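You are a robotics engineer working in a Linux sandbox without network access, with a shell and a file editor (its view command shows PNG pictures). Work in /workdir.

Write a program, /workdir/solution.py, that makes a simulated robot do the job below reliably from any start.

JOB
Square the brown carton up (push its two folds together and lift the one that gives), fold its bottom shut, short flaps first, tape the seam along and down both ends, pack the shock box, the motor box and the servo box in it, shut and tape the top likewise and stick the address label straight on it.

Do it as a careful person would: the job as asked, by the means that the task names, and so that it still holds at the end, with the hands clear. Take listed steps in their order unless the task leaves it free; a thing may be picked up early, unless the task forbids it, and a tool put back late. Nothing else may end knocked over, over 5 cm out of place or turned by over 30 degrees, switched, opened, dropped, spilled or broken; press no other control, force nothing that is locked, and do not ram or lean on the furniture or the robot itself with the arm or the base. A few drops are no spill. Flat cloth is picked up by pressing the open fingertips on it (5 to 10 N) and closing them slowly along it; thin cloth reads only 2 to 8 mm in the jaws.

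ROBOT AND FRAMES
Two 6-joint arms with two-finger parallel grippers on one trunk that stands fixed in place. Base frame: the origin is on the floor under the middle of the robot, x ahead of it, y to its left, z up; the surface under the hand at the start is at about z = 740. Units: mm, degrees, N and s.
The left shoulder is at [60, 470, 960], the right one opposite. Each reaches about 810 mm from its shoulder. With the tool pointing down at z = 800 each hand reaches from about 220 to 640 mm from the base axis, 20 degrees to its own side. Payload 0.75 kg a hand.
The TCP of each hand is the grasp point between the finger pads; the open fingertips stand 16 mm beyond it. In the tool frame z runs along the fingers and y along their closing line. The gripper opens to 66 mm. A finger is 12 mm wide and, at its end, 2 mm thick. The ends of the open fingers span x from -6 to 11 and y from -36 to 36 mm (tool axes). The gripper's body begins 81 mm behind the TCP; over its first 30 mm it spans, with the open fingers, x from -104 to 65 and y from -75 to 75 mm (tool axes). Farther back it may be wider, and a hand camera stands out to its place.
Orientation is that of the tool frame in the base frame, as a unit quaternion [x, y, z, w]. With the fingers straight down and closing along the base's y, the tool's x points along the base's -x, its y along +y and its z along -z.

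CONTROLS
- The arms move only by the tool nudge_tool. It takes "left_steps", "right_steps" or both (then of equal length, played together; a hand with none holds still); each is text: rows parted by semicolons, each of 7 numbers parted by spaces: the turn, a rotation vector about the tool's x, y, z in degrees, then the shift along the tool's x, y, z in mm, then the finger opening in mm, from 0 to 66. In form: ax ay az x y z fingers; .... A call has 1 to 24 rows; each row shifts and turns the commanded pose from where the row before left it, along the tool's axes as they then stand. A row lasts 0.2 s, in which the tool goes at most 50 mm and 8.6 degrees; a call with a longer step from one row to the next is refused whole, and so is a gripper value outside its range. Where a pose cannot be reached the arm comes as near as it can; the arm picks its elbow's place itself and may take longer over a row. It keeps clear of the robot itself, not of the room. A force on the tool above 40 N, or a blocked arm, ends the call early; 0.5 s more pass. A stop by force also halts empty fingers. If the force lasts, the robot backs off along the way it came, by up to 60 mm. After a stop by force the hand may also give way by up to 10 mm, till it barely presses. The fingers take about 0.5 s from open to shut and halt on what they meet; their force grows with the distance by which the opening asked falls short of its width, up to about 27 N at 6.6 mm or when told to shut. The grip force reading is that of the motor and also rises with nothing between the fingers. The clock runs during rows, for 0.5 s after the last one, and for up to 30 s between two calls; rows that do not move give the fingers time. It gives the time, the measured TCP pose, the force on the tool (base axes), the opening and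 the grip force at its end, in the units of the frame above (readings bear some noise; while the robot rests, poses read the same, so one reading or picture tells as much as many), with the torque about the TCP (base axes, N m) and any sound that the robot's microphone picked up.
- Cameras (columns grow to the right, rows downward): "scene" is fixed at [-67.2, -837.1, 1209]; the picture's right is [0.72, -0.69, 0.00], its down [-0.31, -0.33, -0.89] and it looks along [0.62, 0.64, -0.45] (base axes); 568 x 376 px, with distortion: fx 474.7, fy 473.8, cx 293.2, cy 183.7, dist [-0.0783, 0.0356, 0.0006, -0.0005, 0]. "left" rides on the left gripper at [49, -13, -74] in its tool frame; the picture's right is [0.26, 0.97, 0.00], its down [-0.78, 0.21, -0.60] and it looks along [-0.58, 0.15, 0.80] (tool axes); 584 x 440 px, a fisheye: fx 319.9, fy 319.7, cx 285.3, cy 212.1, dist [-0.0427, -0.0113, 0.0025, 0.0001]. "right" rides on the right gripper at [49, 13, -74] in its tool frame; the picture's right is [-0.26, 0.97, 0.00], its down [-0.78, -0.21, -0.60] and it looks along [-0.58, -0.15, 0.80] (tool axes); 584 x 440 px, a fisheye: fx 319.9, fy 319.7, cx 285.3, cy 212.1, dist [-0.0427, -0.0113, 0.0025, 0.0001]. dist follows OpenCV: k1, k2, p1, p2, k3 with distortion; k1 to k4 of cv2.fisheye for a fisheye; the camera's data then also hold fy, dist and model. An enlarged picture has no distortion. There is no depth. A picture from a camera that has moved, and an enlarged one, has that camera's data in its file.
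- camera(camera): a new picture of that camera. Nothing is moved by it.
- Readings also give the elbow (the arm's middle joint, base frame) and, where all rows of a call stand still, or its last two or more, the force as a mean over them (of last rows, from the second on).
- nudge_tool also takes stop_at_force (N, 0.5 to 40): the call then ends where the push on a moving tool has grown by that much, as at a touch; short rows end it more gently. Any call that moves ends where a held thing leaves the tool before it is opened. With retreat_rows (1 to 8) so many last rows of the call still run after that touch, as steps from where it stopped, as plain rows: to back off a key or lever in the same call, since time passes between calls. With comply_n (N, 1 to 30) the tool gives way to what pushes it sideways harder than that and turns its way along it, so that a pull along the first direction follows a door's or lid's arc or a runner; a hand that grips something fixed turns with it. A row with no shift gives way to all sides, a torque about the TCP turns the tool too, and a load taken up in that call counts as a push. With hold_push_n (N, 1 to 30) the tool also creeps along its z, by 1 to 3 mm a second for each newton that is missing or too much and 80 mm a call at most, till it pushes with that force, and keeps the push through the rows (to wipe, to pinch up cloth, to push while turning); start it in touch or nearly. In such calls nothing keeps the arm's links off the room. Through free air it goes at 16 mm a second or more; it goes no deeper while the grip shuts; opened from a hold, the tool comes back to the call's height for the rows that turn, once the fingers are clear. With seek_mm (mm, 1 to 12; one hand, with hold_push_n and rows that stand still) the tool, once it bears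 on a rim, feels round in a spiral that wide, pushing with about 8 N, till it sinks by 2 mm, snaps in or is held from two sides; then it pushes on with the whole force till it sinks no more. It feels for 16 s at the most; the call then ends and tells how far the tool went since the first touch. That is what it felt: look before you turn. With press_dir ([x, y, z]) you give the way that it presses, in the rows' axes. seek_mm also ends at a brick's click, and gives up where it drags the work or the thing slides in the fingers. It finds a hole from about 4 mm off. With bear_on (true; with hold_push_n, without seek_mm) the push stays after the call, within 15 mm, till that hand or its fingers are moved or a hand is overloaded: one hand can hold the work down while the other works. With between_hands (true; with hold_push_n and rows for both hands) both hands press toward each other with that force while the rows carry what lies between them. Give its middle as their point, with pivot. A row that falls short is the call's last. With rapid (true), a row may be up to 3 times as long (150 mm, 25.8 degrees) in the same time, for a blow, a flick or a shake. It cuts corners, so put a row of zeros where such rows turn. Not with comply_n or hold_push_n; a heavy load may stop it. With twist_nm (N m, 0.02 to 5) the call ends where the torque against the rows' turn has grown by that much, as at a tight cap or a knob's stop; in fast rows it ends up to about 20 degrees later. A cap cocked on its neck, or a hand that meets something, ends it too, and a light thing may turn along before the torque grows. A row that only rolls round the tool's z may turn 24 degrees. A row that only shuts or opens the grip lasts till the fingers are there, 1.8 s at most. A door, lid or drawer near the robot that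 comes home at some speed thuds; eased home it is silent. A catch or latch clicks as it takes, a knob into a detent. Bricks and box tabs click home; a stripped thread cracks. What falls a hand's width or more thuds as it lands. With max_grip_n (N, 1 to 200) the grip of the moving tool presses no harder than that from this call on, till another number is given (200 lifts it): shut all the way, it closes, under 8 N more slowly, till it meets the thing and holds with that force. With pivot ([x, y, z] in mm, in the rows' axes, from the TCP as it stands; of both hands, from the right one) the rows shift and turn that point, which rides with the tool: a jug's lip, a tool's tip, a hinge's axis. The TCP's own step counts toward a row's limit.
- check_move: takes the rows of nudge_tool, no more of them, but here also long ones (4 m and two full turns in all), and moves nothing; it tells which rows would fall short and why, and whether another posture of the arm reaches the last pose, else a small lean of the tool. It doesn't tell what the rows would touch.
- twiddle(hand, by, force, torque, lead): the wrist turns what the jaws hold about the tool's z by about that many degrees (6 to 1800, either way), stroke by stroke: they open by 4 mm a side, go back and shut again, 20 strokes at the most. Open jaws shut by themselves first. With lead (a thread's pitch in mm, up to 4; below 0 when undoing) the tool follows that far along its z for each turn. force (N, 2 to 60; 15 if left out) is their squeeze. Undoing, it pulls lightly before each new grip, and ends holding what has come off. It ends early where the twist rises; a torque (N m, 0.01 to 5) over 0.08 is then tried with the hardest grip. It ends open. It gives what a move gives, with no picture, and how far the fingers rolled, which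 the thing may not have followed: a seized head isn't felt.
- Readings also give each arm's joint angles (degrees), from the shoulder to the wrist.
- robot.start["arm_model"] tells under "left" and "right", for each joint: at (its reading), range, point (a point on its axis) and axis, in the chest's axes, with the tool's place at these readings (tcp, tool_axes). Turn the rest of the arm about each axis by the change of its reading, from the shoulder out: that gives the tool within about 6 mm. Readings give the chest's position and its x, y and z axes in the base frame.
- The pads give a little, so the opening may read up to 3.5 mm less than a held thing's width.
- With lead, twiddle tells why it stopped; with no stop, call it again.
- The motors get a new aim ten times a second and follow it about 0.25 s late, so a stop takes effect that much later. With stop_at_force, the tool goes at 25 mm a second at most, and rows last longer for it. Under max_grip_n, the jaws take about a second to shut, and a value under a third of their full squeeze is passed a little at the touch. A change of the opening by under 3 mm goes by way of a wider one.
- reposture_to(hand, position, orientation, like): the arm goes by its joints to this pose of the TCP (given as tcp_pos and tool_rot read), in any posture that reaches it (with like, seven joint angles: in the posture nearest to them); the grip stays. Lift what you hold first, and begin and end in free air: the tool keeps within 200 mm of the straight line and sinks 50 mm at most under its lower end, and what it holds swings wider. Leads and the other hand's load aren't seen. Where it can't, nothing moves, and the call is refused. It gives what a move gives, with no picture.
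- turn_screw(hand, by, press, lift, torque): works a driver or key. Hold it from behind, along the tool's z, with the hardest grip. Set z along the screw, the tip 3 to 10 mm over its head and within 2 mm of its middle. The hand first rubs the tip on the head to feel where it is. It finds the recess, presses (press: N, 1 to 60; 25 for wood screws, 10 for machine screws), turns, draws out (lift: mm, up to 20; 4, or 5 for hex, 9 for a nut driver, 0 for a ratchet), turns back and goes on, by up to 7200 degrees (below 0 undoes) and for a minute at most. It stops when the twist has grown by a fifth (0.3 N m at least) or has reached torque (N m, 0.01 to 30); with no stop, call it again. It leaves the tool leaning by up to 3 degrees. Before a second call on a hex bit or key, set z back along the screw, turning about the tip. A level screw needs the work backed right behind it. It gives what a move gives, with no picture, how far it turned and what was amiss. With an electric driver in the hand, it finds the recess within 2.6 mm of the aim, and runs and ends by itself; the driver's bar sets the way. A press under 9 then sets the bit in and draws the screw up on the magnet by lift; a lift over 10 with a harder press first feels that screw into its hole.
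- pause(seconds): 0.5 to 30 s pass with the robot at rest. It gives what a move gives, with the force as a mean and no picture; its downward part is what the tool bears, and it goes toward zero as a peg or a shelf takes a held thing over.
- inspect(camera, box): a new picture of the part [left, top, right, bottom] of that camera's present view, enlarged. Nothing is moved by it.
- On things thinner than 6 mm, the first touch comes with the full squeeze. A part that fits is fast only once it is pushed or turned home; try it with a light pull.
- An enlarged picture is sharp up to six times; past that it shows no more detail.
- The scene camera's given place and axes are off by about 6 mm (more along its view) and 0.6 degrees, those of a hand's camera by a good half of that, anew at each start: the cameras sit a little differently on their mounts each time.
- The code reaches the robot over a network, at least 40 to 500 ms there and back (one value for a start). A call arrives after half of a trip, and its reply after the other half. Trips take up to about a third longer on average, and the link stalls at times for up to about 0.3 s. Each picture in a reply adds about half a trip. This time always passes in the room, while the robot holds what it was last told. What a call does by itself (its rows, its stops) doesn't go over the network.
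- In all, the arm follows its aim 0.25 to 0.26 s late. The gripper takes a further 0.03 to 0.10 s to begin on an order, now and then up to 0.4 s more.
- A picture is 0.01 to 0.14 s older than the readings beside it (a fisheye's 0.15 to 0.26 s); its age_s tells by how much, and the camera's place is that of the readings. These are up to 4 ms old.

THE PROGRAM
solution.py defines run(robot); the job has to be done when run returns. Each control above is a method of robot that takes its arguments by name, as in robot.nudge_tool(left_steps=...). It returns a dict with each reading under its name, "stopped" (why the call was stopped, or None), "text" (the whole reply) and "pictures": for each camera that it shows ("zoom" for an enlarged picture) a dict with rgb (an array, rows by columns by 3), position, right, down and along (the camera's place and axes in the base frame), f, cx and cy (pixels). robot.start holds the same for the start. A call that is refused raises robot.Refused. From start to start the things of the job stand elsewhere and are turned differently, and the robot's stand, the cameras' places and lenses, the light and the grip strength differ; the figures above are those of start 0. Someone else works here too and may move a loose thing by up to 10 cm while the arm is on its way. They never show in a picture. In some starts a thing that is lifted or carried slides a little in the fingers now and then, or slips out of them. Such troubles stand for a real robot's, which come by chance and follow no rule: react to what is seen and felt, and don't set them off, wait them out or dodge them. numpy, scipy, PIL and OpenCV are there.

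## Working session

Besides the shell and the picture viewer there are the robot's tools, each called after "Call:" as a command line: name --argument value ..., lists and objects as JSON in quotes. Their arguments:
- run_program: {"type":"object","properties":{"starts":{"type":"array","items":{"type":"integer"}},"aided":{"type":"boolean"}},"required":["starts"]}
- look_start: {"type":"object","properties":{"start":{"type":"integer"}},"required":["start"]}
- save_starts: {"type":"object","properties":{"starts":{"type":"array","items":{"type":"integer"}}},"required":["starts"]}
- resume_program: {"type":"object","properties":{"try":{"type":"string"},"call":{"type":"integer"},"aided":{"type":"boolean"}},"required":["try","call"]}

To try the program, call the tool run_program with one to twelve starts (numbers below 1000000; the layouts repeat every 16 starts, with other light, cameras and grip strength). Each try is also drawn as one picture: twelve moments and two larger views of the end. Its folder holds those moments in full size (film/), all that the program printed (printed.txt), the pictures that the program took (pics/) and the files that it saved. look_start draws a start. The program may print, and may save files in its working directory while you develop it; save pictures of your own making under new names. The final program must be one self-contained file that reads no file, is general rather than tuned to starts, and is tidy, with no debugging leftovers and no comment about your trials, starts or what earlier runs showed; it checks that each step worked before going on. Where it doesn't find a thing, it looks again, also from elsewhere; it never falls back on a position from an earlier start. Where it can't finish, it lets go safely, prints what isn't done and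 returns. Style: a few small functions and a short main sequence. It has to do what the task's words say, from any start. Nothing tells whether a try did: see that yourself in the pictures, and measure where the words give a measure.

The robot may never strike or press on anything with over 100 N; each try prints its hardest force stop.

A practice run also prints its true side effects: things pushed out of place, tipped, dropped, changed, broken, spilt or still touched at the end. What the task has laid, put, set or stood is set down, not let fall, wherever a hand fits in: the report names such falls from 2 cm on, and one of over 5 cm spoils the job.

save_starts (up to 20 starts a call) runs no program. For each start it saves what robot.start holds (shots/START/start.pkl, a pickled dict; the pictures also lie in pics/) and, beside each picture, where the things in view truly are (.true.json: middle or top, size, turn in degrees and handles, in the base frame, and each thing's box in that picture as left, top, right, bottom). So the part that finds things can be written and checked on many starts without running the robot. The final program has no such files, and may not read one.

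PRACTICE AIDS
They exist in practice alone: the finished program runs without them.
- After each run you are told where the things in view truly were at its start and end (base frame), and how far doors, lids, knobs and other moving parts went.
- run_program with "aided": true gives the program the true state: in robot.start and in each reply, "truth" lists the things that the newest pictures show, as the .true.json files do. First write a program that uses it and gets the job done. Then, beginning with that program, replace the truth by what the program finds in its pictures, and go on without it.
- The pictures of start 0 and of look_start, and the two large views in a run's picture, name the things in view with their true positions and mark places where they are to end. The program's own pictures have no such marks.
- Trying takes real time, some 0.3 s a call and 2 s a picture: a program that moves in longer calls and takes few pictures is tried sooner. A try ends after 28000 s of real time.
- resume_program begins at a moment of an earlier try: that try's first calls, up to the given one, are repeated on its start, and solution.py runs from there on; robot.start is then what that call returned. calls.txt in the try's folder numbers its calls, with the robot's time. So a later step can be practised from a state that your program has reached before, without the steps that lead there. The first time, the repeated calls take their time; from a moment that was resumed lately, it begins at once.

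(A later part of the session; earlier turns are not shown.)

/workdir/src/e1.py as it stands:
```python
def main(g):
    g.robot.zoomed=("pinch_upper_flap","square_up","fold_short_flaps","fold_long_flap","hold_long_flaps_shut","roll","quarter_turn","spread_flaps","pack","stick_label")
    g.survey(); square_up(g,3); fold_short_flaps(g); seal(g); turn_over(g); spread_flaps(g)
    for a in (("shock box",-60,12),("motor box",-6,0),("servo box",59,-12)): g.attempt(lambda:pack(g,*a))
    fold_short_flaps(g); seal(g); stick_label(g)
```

```bash
cd /workdir && ls && ls src tools && wc -l src/core.py src/vision.py src/job.py src/dbg.py src/e1.py tools/dry.py && cat src/core.py
```

```text
pics
runs
shots
solution.py
src
start0
tmp
tools
src:
core.py
dbg.py
e1.py
e1_025.py
e1_026.py
e1_027.py
e1_031.py
e1_033.py
e1_034.py
e1_037.py
e1_038.py
e1_039.py
e1_041.py
e1_042.py
e1_043.py
e1_044.py
e1_046.py
e1_047.py
e1_048.py
e1_050.py
e_sq.py
job.py
lib0.py
vision.py
vision_0.py

tools:
cam0.py
cam1.py
cam2.py
cam3.py
cam4.py
cam5.py
chroma.py
data.py
dry.py
ed.py
gam.py
jerr.py
last.sh
mk.py
mk_old.py
mont.py
ortho.py
seam.py
stiff.py
t1.py
t2.py
top.py
top2.py
  294 src/core.py
  255 src/vision.py
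  577 src/job.py
   64 src/dbg.py
    5 src/e1.py
  104 tools/dry.py
 1299 total
import functools

import cv2
import numpy as np
from scipy.optimize import least_squares
from scipy.spatial.transform import Rotation

X, Y, Z = np.eye(3)
TABLE = 740.0


class Failed(Exception):
    """A step of the job could not be done."""


def require(condition, complaint):
    if not condition:
        raise Failed(complaint)


# ---------------------------------------------------------------- geometry

def sin(deg):
    return np.sin(np.radians(deg))


def cos(deg):
    return np.cos(np.radians(deg))


def unit(v):
    return np.asarray(v, float) / np.linalg.norm(v)


def heading(v):
    return np.degrees(np.arctan2(v[1], v[0]))


def wrap(deg, period=360):
    return (deg + period / 2) % period - period / 2


def turn(axis, deg=1.0):
    return Rotation.from_rotvec(np.asarray(axis, float) * deg, degrees=True).as_matrix()


def rotvec(R):
    return Rotation.from_matrix(R).as_rotvec(degrees=True)


def axes(z, x):
    """The orientation with its z along z and its x as near to x as can be."""
    z = unit(z)
    y = unit(np.cross(z, x))
    return np.column_stack([np.cross(y, z), y, z])


def pointing(azimuth, tilt=0.0, roll=0.0):
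    """Fingers raised by tilt from straight down toward azimuth; without roll the camera is below."""
    return turn(Z, azimuth) @ turn(Y, 180 - tilt) @ turn(Z, roll)


class Pose:
    """A place p with axes R. For a hand, p lies between the fingertips and gap is their opening."""

    def __init__(self, p=(0, 0, 0), R=np.eye(3), gap=None):
        self.p, self.R, self.gap = np.array(p, float), R, gap

    def __matmul__(self, other):
        return Pose(self.at(other.p), self.R @ other.R, other.gap)

    def __add__(self, shift):
        return Pose(self.p + shift, self.R, self.gap)

    def at(self, points):
        return np.asarray(points, float) @ self.R.T + self.p

    def inverse(self):
        return Pose(-self.p @ self.R, self.R.T)

    def opened(self, gap):
        return Pose(self.p, self.R, gap)

    def toward(self, other, part):
        R = self.R @ turn(rotvec(self.R.T @ other.R), part)
        return Pose(self.p + (other.p - self.p) * part, R, other.gap)

    def rows_to(self, other, speed, spin):
        return max(np.linalg.norm(other.p - self.p) / speed, np.linalg.norm(rotvec(self.R.T @ other.R)) / spin)

    @property
    def yaw(self):
        return heading(self.R[:, 0])


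def placed(x, y, yaw, z=TABLE):
    return Pose((x, y, z), turn(Z, yaw))


# ---------------------------------------------------------------- arms

class Arm:
    """One arm's kinematics, and the commands that make up for its soft joints."""

    UPPER, FORE, HAND = np.array([59.55, 0, 300]), 300.0, np.array([3, 0, 216.0])
    TIP = np.array([3, 0, 16.0])
    FLANGE = np.column_stack([-Z, Y, X])
    LIMITS = np.array([[-175, -104, 30, -165, -105, -175], [175, 70, 178, 165, 126, 175]])
    STIFFNESS = np.array([1.1, 6.0, 4.0, 1.2, 1.1, 0.2])    # N m per degree

    def __init__(self, name, side):
        self.name = name
        self.shoulder = np.array([60, -470 * side, 960.0])
        self.signs = np.array([side, 1, 1, side, 1, side])
        self.drag = np.zeros(6)
        self.push = np.zeros(3)
        self.point = np.zeros(3)    # where the push acts, in the hand's axes
        self.offsets = np.zeros(6)    # true joint angles less their readings
        self.mount = Pose()    # where the camera truly sits, seen from where it is said to
        self.goal = self.sent = self.tcp = self.pose = self.joints = self.angles = self.force = None

    def forward(self, joints):
        q = joints * self.signs
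        upper = turn(Z, q[0]) @ turn(Y, q[1])
        fore = upper @ turn(Y, q[2] - 90)
        R = fore @ Rotation.from_euler("XYX", q[3:], degrees=True).as_matrix() @ self.FLANGE
        return Pose(self.shoulder + upper @ self.UPPER + fore[:, 0] * self.FORE + R @ self.HAND, R)

    def correction(self, angles):
        """Takes a pose on the hand from where it is read, at these joint readings, to where it is."""
        return self.forward(angles + self.offsets) @ self.forward(angles).inverse()

    def wrist(self, pose):
        return pose.at(-self.HAND) - self.shoulder

    def stretch(self, pose):
        return np.linalg.norm(self.wrist(pose))

    def postures(self, pose):
        """The two sets of joint angles that reach pose."""
        w, upper = self.wrist(pose), np.linalg.norm(self.UPPER)
        d = min(np.linalg.norm(w), upper + self.FORE - 0.01)
        bend = np.degrees(np.arccos((d * d - upper ** 2 - self.FORE ** 2) / (2 * upper * self.FORE)))
        rise = np.degrees(np.arcsin(unit(w)[2]) + np.arcsin(self.FORE * sin(bend) / d))
        crook = np.degrees(np.arcsin(self.UPPER[0] / upper))
        arm = [heading(w), 90 - rise - crook, bend + crook]
        fore = turn(Z, arm[0]) @ turn(Y, bend - rise)
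        a, b, c = Rotation.from_matrix(fore.T @ pose.R @ self.FLANGE.T).as_euler("XYX", degrees=True)
        return [np.r_[arm, a, b, c] * self.signs, np.r_[arm, wrap(a + 180), -b, wrap(c + 180)] * self.signs]

    def follow(self, pose, joints):
        """The joint angles for pose that continue from joints."""
        return min((joints + wrap(q - joints) for q in self.postures(pose)), key=lambda q: abs(q - joints).max())

    def margin(self, joints):
        low, high = self.LIMITS + self.offsets
        return min((joints - low).min(), (high - joints).min())

    def room(self, path, joints):
        """How far the joints stay from their ends along path, starting from joints."""
        least = self.margin(joints)
        for a, b in zip(path, path[1:]):
            for part in (0.25, 0.5, 0.75, 1):
                joints = self.follow(a.toward(b, part), joints)
                least = min(least, self.margin(joints))
        return least

    def ease(self, path):
        """How many degrees path stays from the joints' ends and from a straight wrist."""
        bent = min(self.postures(pose)[0][4] for pose in path)
        return min(bent / 2 + 4, max(self.room(path, q) for q in self.postures(path[0])))

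    def way_to(self, path):
        """Poses that lead to path[0] by turning the joints evenly, without the hand dipping on the way."""
        start = self.joints
        end = max(self.postures(path[0]), key=lambda q: min(self.room(path, q), 6) - abs(q - start).max() / 1000)
        count = 1 + int(max(abs(end - start).max() / 7, np.linalg.norm(path[0].p - self.goal.p) / 33))
        way = []
        for part in np.arange(1, count) / count:
            q = start + (end - start) * part
            for _ in range(3):
                pose = self.forward(q)
                dip = self.goal.toward(path[0], part).p[2] - pose.p[2]
                q[:3] = self.postures(pose + Z * max(dip, 0) * 0.7)[0][:3]
            way.append(self.forward(q).opened(path[0].gap))
        return way + [path[0]]

    def command(self, pose, push):
        """What to send so that the hand comes to pose against sag and friction, pushing with push."""
        q = self.follow(pose, self.joints)
        self.drag = np.clip(self.drag + (q - self.joints) / 0.2, -1, 1)
        self.joints, self.goal, self.push = q, pose, push
        out = np.hypot(*self.wrist(pose)[:2]) / 400
        friction = np.array([0.15, 0.2 + 0.42 * out, 0.3, 0.18, 0.22, 0.05])
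        sag = np.array([0, 0.25 + 0.67 * out, 0.35, 0, 0, 0])
        if push.any():
            here = self.forward(q).at(self.point)
            levers = np.array([self.forward(q + d).at(self.point) - here for d in np.eye(6) * np.degrees(0.001)])
            q = q + levers @ push / self.STIFFNESS
        return self.forward(q + friction * self.drag - sag - self.offsets).opened(pose.gap)

    def row(self, pose, push):
        """One row of nudge_tool."""
        to = self.command(pose, push) @ Pose(-self.TIP)
        to = self.sent.toward(to, 1 / max(1, self.sent.rows_to(to, 49.5, 8.5)))
        step, self.sent = self.sent.inverse() @ to, to
        return " ".join(f"{v:.4f}" for v in (*rotvec(step.R), *step.p, pose.gap))

    def read(self, reply):
        self.tcp = Pose(reply[self.name + "_tcp_pos"], Rotation.from_quat(reply[self.name + "_tool_rot"]).as_matrix())
        self.angles = np.delete(reply[self.name + "_joint angles"], 2)
        self.pose = self.correction(self.angles) @ self.tcp @ Pose(self.TIP, gap=reply[self.name + "_grip_width"])
        self.force = np.array(reply[self.name + "_force"])

    def rest(self, gap):
        """Take the measured pose as the commanded one, as the robot does after a stop."""
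        self.goal, self.sent = self.pose.opened(gap), self.tcp
        self.joints, self.push = self.follow(self.pose, self.angles + self.offsets), np.zeros(3)


class Rig:
    """Moves the two arms along paths of fingertip poses."""

    def __init__(self, robot):
        self.robot = robot
        self.arms = self.left, self.right = Arm("left", -1), Arm("right", 1)
        self.wait(0.5)
        for arm in self.arms:
            self.reset(arm, min(arm.pose.gap, 66))

    def read(self, reply):
        self.reply = reply
        for arm in self.arms:
            arm.read(reply)

    def wait(self, seconds):
        self.read(self.robot.pause(seconds=seconds))

    def reset(self, arm, gap):
        """Make the robot's commanded pose the measured one."""
        arm.rest(gap)
        self.robot.reposture_to(hand=arm.name, position=arm.sent.p.tolist(), like=np.insert(arm.angles, 2, 0).tolist(),
                                orientation=Rotation.from_matrix(arm.sent.R).as_quat().tolist())

    def move(self, paths, speed=30, spin=7, push=None, **options):
        """Play the arms' paths together, at so many mm and degrees a row, building up each arm's push on the way."""
        paths = {arm: path if isinstance(path, list) else [path] for arm, path in paths.items()}
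        steps = [{arm: arm.goal for arm in paths}]
        for k in range(max(map(len, paths.values()))):
            here = steps[-1]
            there = {arm: path[min(k, len(path) - 1)] for arm, path in paths.items()}
            there = {arm: to.opened(here[arm].gap) if to.gap is None else to for arm, to in there.items()}
            count = 1 + int(max(here[arm].rows_to(there[arm], speed, spin) for arm in paths))
            steps += [{arm: here[arm].toward(there[arm], (i + 1) / count) for arm in paths} for i in range(count)]
        for first in range(1, len(steps), 24):
            rows = {arm: [] for arm in paths}
            for k, step in enumerate(steps[first:first + 24], first):
                for arm in paths:
                    change = (push or {}).get(arm, 0) - arm.push
                    change *= min(1, max(3 / (np.linalg.norm(change) + 1e-9), 1 / (len(steps) - k)))
                    rows[arm].append(arm.row(step[arm], arm.push + change))
            self.read(self.robot.nudge_tool(**{arm.name + "_steps": ";".join(rows[arm]) for arm in paths}, **options))
            self.check_reply(paths)

    def check_reply(self, moved):
        """After a stop both arms go slack: an arm that was only holding something down takes its push up again."""
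        why = self.reply["stopped"]
        if why:
            holding = [(arm, arm.goal, arm.push) for arm in self.arms if arm not in moved and arm.push.any()]
            for arm in self.arms:
                arm.rest(arm.goal.gap)
            for arm, goal, push in holding:
                self.move({arm: [goal] * 3}, push={arm: push})
            raise Failed(why)
        if "out of reach" in self.reply["text"]:
            short = max(np.linalg.norm(arm.pose.p - arm.goal.p) for arm in moved)
            for arm in moved:
                self.reset(arm, arm.goal.gap)
            require(short < 15, "a hand cannot reach its place")

    def heard(self, sound):
        return any(sound in line.split("heard:")[1] for line in self.reply["text"].splitlines() if "heard:" in line)

    def travel(self, paths, speed=38, spin=7.5, push=None):
        """Bring each arm to the first pose of its path, in the posture from which the rest is easiest."""
        self.move({arm: arm.way_to(path) for arm, path in paths.items()}, speed, spin, push)

    def grip(self, arm, gap, **options):
        self.move({arm: [arm.goal.opened(gap)] * 2}, push={arm: arm.push}, **options)

    def check_hold(self, arm, least, most, thing):
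        require(least < arm.pose.gap < most, f"the {arm.name} hand does not hold the {thing}")
```

```bash
cd /workdir && cat src/vision.py
```

```text
# ---------------------------------------------------------------- seeing

# Ranges of hue (degrees) and strength in the plane of log(red / green) and log(blue / green).
COLOURS = {"card": (-70, -42, 0.19, 0.68), "amber": (-72, -49, 0.6, 1.6), "red": (-22, 10, 0.55, 3),
           "purple": (35, 85, 0.25, 3), "blue": (110, 165, 0.3, 3), "green": (-175, -115, 0.27, 3)}
BOXES = {"shock box": ("blue", 120, 42, 24), "motor box": ("green", 76, 42, 42), "servo box": ("purple", 62, 46, 32)}


def morph(mask, operation, size):
    return cv2.morphologyEx(np.uint8(mask), operation, cv2.getStructuringElement(cv2.MORPH_ELLIPSE, (size, size)))


class View:
    """A hand camera's picture, white-balanced on its greys."""

    def __init__(self, picture, arm):
        self.arm, self.angles = arm, arm.angles
        self.given = Pose(picture["position"], axes(picture["along"], picture["right"]))
        self.focus, self.middle = np.array([picture["f"], picture["fy"]]), np.array([picture["cx"], picture["cy"]])
        self.slants = np.linspace(0, 1.5, 300)
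        self.radii = self.slants * np.polyval([*picture["dist"][::-1], 1], self.slants ** 2)
        self.rgb = np.ascontiguousarray(picture["rgb"], np.uint8)
        smooth = cv2.GaussianBlur(np.float32(self.rgb), (0, 0), 0.8)
        tint = np.log((smooth[..., ::2] + 4) / (smooth[..., 1:2] + 4))
        grey = (abs(tint).max(2) < 0.2) & (smooth[..., 1] > 70)
        grey[0, 0] = True
        tint -= np.median(tint[grey], 0)
        self.light = smooth.max(2) / max(np.median(smooth.max(2)[grey]), 70)
        self.hue, self.strength = heading(tint.T).T, np.linalg.norm(tint, axis=2)
        dark = morph((self.light < 0.5) & (self.strength < 0.22), cv2.MORPH_OPEN, 7)
        self.rim = np.pad(np.zeros_like(dark[4:-4, 4:-4]), 4, constant_values=1) > 0
        self.hands = (morph(dark, cv2.MORPH_DILATE, 9) > 0) | self.rim
        self.place()

    def place(self):
        self.pose = self.arm.correction(self.angles) @ self.given @ self.arm.mount

    @functools.cache
    def mask(self, colour):
        white = (self.light > 1.22) & (self.strength < 0.3)
        if colour == "white":
            return morph(morph(white & (self.strength < 0.15), cv2.MORPH_CLOSE, 15), cv2.MORPH_OPEN, 9)
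        low, high, weak, strong = COLOURS[colour]
        mask = (low < self.hue) & (self.hue < high) & (weak < self.strength) & (self.strength < strong)
        mask = morph(mask & (self.light > 0.12), cv2.MORPH_OPEN, 5 if colour == "card" else 3)
        if colour in ("blue", "green", "purple"):
            mask |= morph(mask, cv2.MORPH_DILATE, 41) & white & ((self.strength < 0.12) | (abs(self.hue + 55) > 40))
        return morph(mask, cv2.MORPH_CLOSE, 9 if colour == "card" else 5)

    def hidden(self, colour):
        """Where an outline may be cut off. The label lies on something as dark as the hands."""
        return self.rim if colour == "white" else self.hands

    def rays(self, pixels):
        """The directions, in the camera's axes, in which pixels look."""
        off = (np.reshape(pixels, (-1, 2)) - self.middle) / self.focus
        radius = np.linalg.norm(off, axis=1, keepdims=True) + 1e-9
        slant = np.interp(radius, self.radii, self.slants)
        return np.column_stack([off / radius * np.sin(slant), np.cos(slant)])

    def pixels(self, points):
        ahead = self.pose.inverse().at(points)
        aside = np.linalg.norm(ahead[..., :2], axis=-1, keepdims=True) + 1e-9
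        radius = np.interp(np.arctan2(aside, ahead[..., 2:]), self.slants, self.radii)
        return ahead[..., :2] / aside * radius * self.focus + self.middle

    def sample(self, image, points):
        """The values of image where it shows a grid of points."""
        return cv2.remap(np.float32(image), np.float32(self.pixels(points)), None, cv2.INTER_LINEAR)

    def misses(self, rays, solids):
        """By how many pixels each ray passes outside the convex solids."""
        least = np.ones(len(rays))
        for solid in solids:
            corners = (solid - self.pose.p) @ self.pose.R
            sides = np.cross(corners[:, None], corners).reshape(-1, 3)
            sides = sides[((sides @ corners.T).max(1) < 1e-3) & sides.any(1)]
            if len(sides):
                least = np.minimum(least, (rays @ sides.T / np.linalg.norm(sides, axis=1)).max(1))
        return self.focus[0] * least + 0.5

    def outline(self, colour, solids, slack, most=250):
        """Rays along the uncovered edges of the patches of that colour which lie about the solids."""
        found = [np.zeros((0, 3))]
        for patch in cv2.findContours(self.mask(colour), cv2.RETR_EXTERNAL, cv2.CHAIN_APPROX_NONE)[0]:
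            rays = self.rays(patch)
            off = self.misses(rays, solids)
            if cv2.contourArea(patch) > 80 and off.min() < 1:
                found.append(rays[(off < slack) & ~self.hidden(colour)[patch[:, 0, 1], patch[:, 0, 0]]])
        rays = np.vstack(found)
        return rays[::1 + len(rays) // most]

    def filled(self, colour, solids):
        """For points within the solids that are in plain view, whether they show that colour."""
        points = np.vstack([0.85 * solid + 0.15 * solid.mean(0) for solid in solids])[None]
        shown = self.sample(morph(self.mask(colour), cv2.MORPH_DILATE, 7), points)[0] > 0.5
        return shown[shown | (self.sample(~self.hidden(colour), points)[0] > 0.5)]


def soften(errors, scale):
    """Makes least squares care ever less for errors beyond scale."""
    return np.sign(errors) * np.sqrt(np.log1p((errors / scale) ** 2))


def search(views, colour, z, length, width, near=None):
    """The x, y and yaw at which a rectangle of that colour shows best at height z."""
    grid = np.stack(np.meshgrid(np.arange(120, 780, 4.0), np.arange(-850, 520, 4.0), [z]), -1)[:, :, 0]
    shown = sum(view.sample(view.mask(colour), grid) for view in views)
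    seen = sum(view.sample(view.mask(colour) | ~view.hidden(colour), grid) for view in views)
    votes = (2 * shown - seen) / (seen + 0.5)
    half = int(np.hypot(length, width) / 8) + 5
    dy, dx = 4 * np.mgrid[-half:half + 1, -half:half + 1]
    found = []
    for yaw in range(-90, 90, 6):
        out = np.maximum(abs(dx * cos(yaw) + dy * sin(yaw)) - length / 2, abs(dy * cos(yaw) - dx * sin(yaw)) - width / 2)
        score = cv2.filter2D(votes, -1, np.float32(1.6 * (out < 0) - 0.6 * (out < 16)), borderType=cv2.BORDER_CONSTANT)
        if near is not None:
            score *= np.linalg.norm(grid[..., :2] - near[:2], axis=2) < 150
        found.append((score.max(), *grid.reshape(-1, 3)[score.argmax(), :2], yaw))
    return np.array(max(found)[1:])


def fit(views, model, guess, spread, slack=30):
    """Fits the numbers of model, which gives solids by colour, to the outlines in views.

    Returns the numbers and, from 0 to 1, how well the model then agrees with the views."""
    guess, spread = np.array(guess, float), np.array(spread, float)

    def errors(steps):
        solids = model(guess + steps * spread)
        return np.concatenate([view.misses(rays, solids[colour]) for view, colour, rays in sights])

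    steps = np.zeros(len(guess))
    for scale in (slack * 0.4, 4, 1.5):
        shown = model(guess + steps * spread).items()
        sights = [(view, colour, view.outline(colour, solids, slack)) for view in views for colour, solids in shown]
        steps = least_squares(lambda s: np.r_[soften(errors(s), scale), s], steps, max_nfev=12).x
        slack = min(slack, 30)
    numbers, left = guess + steps * spread, abs(errors(steps))
    filled = np.concatenate([view.filled(*shape) for view in views for shape in model(numbers).items()])
    return numbers, (left < 3).sum() / (len(left) + 20) * filled.sum() / (len(filled) + 0.1)


def best(fits):
    return max(fits, key=lambda found: found[1])


def matches(views):
    """For each spot that shows in two views: their numbers and the two rays."""
    finder, spots, pairs = cv2.SIFT_create(1500, contrastThreshold=0.03), [], []
    for i, view in enumerate(views):
        grey = cv2.resize(cv2.cvtColor(view.rgb, cv2.COLOR_RGB2GRAY), None, fx=2, fy=2, interpolation=cv2.INTER_CUBIC)
        points, marks = finder.detectAndCompute(grey, cv2.resize(np.uint8(~view.hands), None, fx=2, fy=2))
        if len(points) < 20:
            continue
        rays = view.rays((cv2.KeyPoint_convert(points) - 0.75) / 2)
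        for j, other_rays, other_marks in spots:
            same = [a for a, b in cv2.BFMatcher().knnMatch(marks, other_marks, k=2) if a.distance < 0.7 * b.distance]
            if len(same) >= 15:
                pairs += [(i, j, rays[m.queryIdx], other_rays[m.trainIdx]) for m in same[::1 + len(same) // 60]]
        spots.append((i, rays, marks))
    if len(pairs) < 100:
        raise Failed("too little shows to calibrate the arms")
    return map(np.array, zip(*pairs))


def calibrate(arms, views, flat):
    """Finds the joint offsets and camera mounts with which the views agree and the flat carton lies on the table."""
    first, second, first_rays, second_rays = matches(views)
    edges = [view.outline("card", flat_carton(flat)["card"], 30, 120) for view in views]
    spread = np.array([1, 0.6, 0.6, 2, 2, 3] + [0.35] * 3 + [3.5] * 3)

    def errors(steps):
        for arm, numbers in zip(arms, steps[3:].reshape(2, -1) * spread):
            arm.offsets, arm.mount = numbers[:6], Pose(numbers[9:], turn(numbers[6:9]))
        for view in views:
            view.place()
        R, p = np.array([view.pose.R for view in views]), np.array([view.pose.p for view in views])
        a, b = np.einsum("nij,nj->ni", R[first], first_rays), np.einsum("nij,nj->ni", R[second], second_rays)
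        across = np.cross(p[second] - p[first], [a, b])
        apart = views[0].focus[0] * (across[0] * b).sum(1) / np.sqrt((across ** 2).sum((0, 2)) + 1)
        solids = flat_carton(flat + steps[:3] * 30)["card"]
        return np.concatenate([apart] + [view.misses(rays, solids) / 2 for view, rays in zip(views, edges)])

    steps = np.zeros(27)
    for scale in (15, 4, 1):
        steps = least_squares(lambda s: np.r_[soften(errors(s), scale), s], steps, max_nfev=10).x
    return np.median(abs(errors(steps)))


# ---------------------------------------------------------------- the shapes of the things

def block(x, y, z):
    return np.array([(a, b, c) for a in x for b in y for c in z], float)


def drum(x, y, radius, z):
    return np.array([(x + radius * cos(a), y + radius * sin(a), c) for a in range(0, 360, 24) for c in z])


# The tape gun, from the middle of its handle: x toward its head, z up as it lies on the table.
ROLLER = np.array([234.5, -32.5, 0])
HANDLE = block((-64, 64), (-9, 9), (-14, 14))
GUN_SIDE = {"red": [HANDLE, drum(123, 26.7, 36.2, (25.5,))]}
GUN_FRONT = {"red": [HANDLE], "amber": [drum(123, 26.7, 50.5, (-24, 24)), block((150, 235), (-10,), (-24, 24)),
                                        drum(*ROLLER[:2], 12, (-24, 24))]}


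def tape_gun(pose, parts=GUN_SIDE):
    return {colour: [pose.at(solid) for solid in solids] for colour, solids in parts.items()}


def flat_carton(numbers):
    sheets = [block((-126, 126), (-178, 28), (12.3,)), block((-122.5, 122.5), (28, 176), (10,)),
              block((-50, 50), (-181, 181), (10,)), block((-126, 126), (-28, 178), (3.5,))]
    return {"card": [placed(*numbers).at(sheet) for sheet in sheets]}


def standing_carton(numbers, height):
    """Numbers: x, y, yaw, skew, and how far the left, near, right and far upper flaps are folded in."""
    place, skew = placed(*numbers[:3]), np.eye(3) + np.outer(Y, X) * sin(numbers[3])
    solids = [block((-108, 108), (-78, 78), (0, height))]
    for k, angle in enumerate(numbers[4:]):
        out, half, z = (76, 103, 3.5) if k % 2 else (106, 72, 0)
        flap = Pose(R=turn(Z, 90 * k)) @ Pose((out, 0, height + z), turn(Y, -angle))
        solids.append(flap.at(block((0,), (-half, half), (0, 74))))
    return {"card": [place.at(solid @ skew) for solid in solids]}


def find_flat(views, near=None):
    return fit(views, flat_carton, search(views, "card", TABLE + 10, 250, 360, near), (30, 30, 15))


def find_gun(views, near=None):
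    x, y, yaw = search(views, "red", TABLE + 38, 120, 24, near)
    return best(fit(views, lambda n: tape_gun(placed(*n, TABLE + 29)), (x, y, yaw + more), (20, 20, 15)) for more in (0, 180))


def find_label(views, near=None):
    sheet = block((-57, 57), (-38, 38), (75,))
    guess = search(views, "white", TABLE + 75, 114, 76, near)
    return fit(views, lambda n: {"white": [placed(*n).at(sheet)]}, guess, (15, 15, 10), 12)


def find_box(name, views, near=None):
    colour, length, width, height = BOXES[name]
    solid = block((1 - length / 2, length / 2 - 1), (1 - width / 2, width / 2 - 1), (4, height + 2))
    x, y, yaw = search(views, colour, TABLE + height * 0.8, length, width, near)
    return best(fit(views, lambda n: {colour: [placed(*n).at(solid)]}, (x, y, yaw + more), (20, 20, 40)) for more in (0, 60, -60))


FINDERS = {"flat carton": find_flat, "tape gun": find_gun, "address label": find_label,
           **{name: functools.partial(find_box, name) for name in BOXES}}
```

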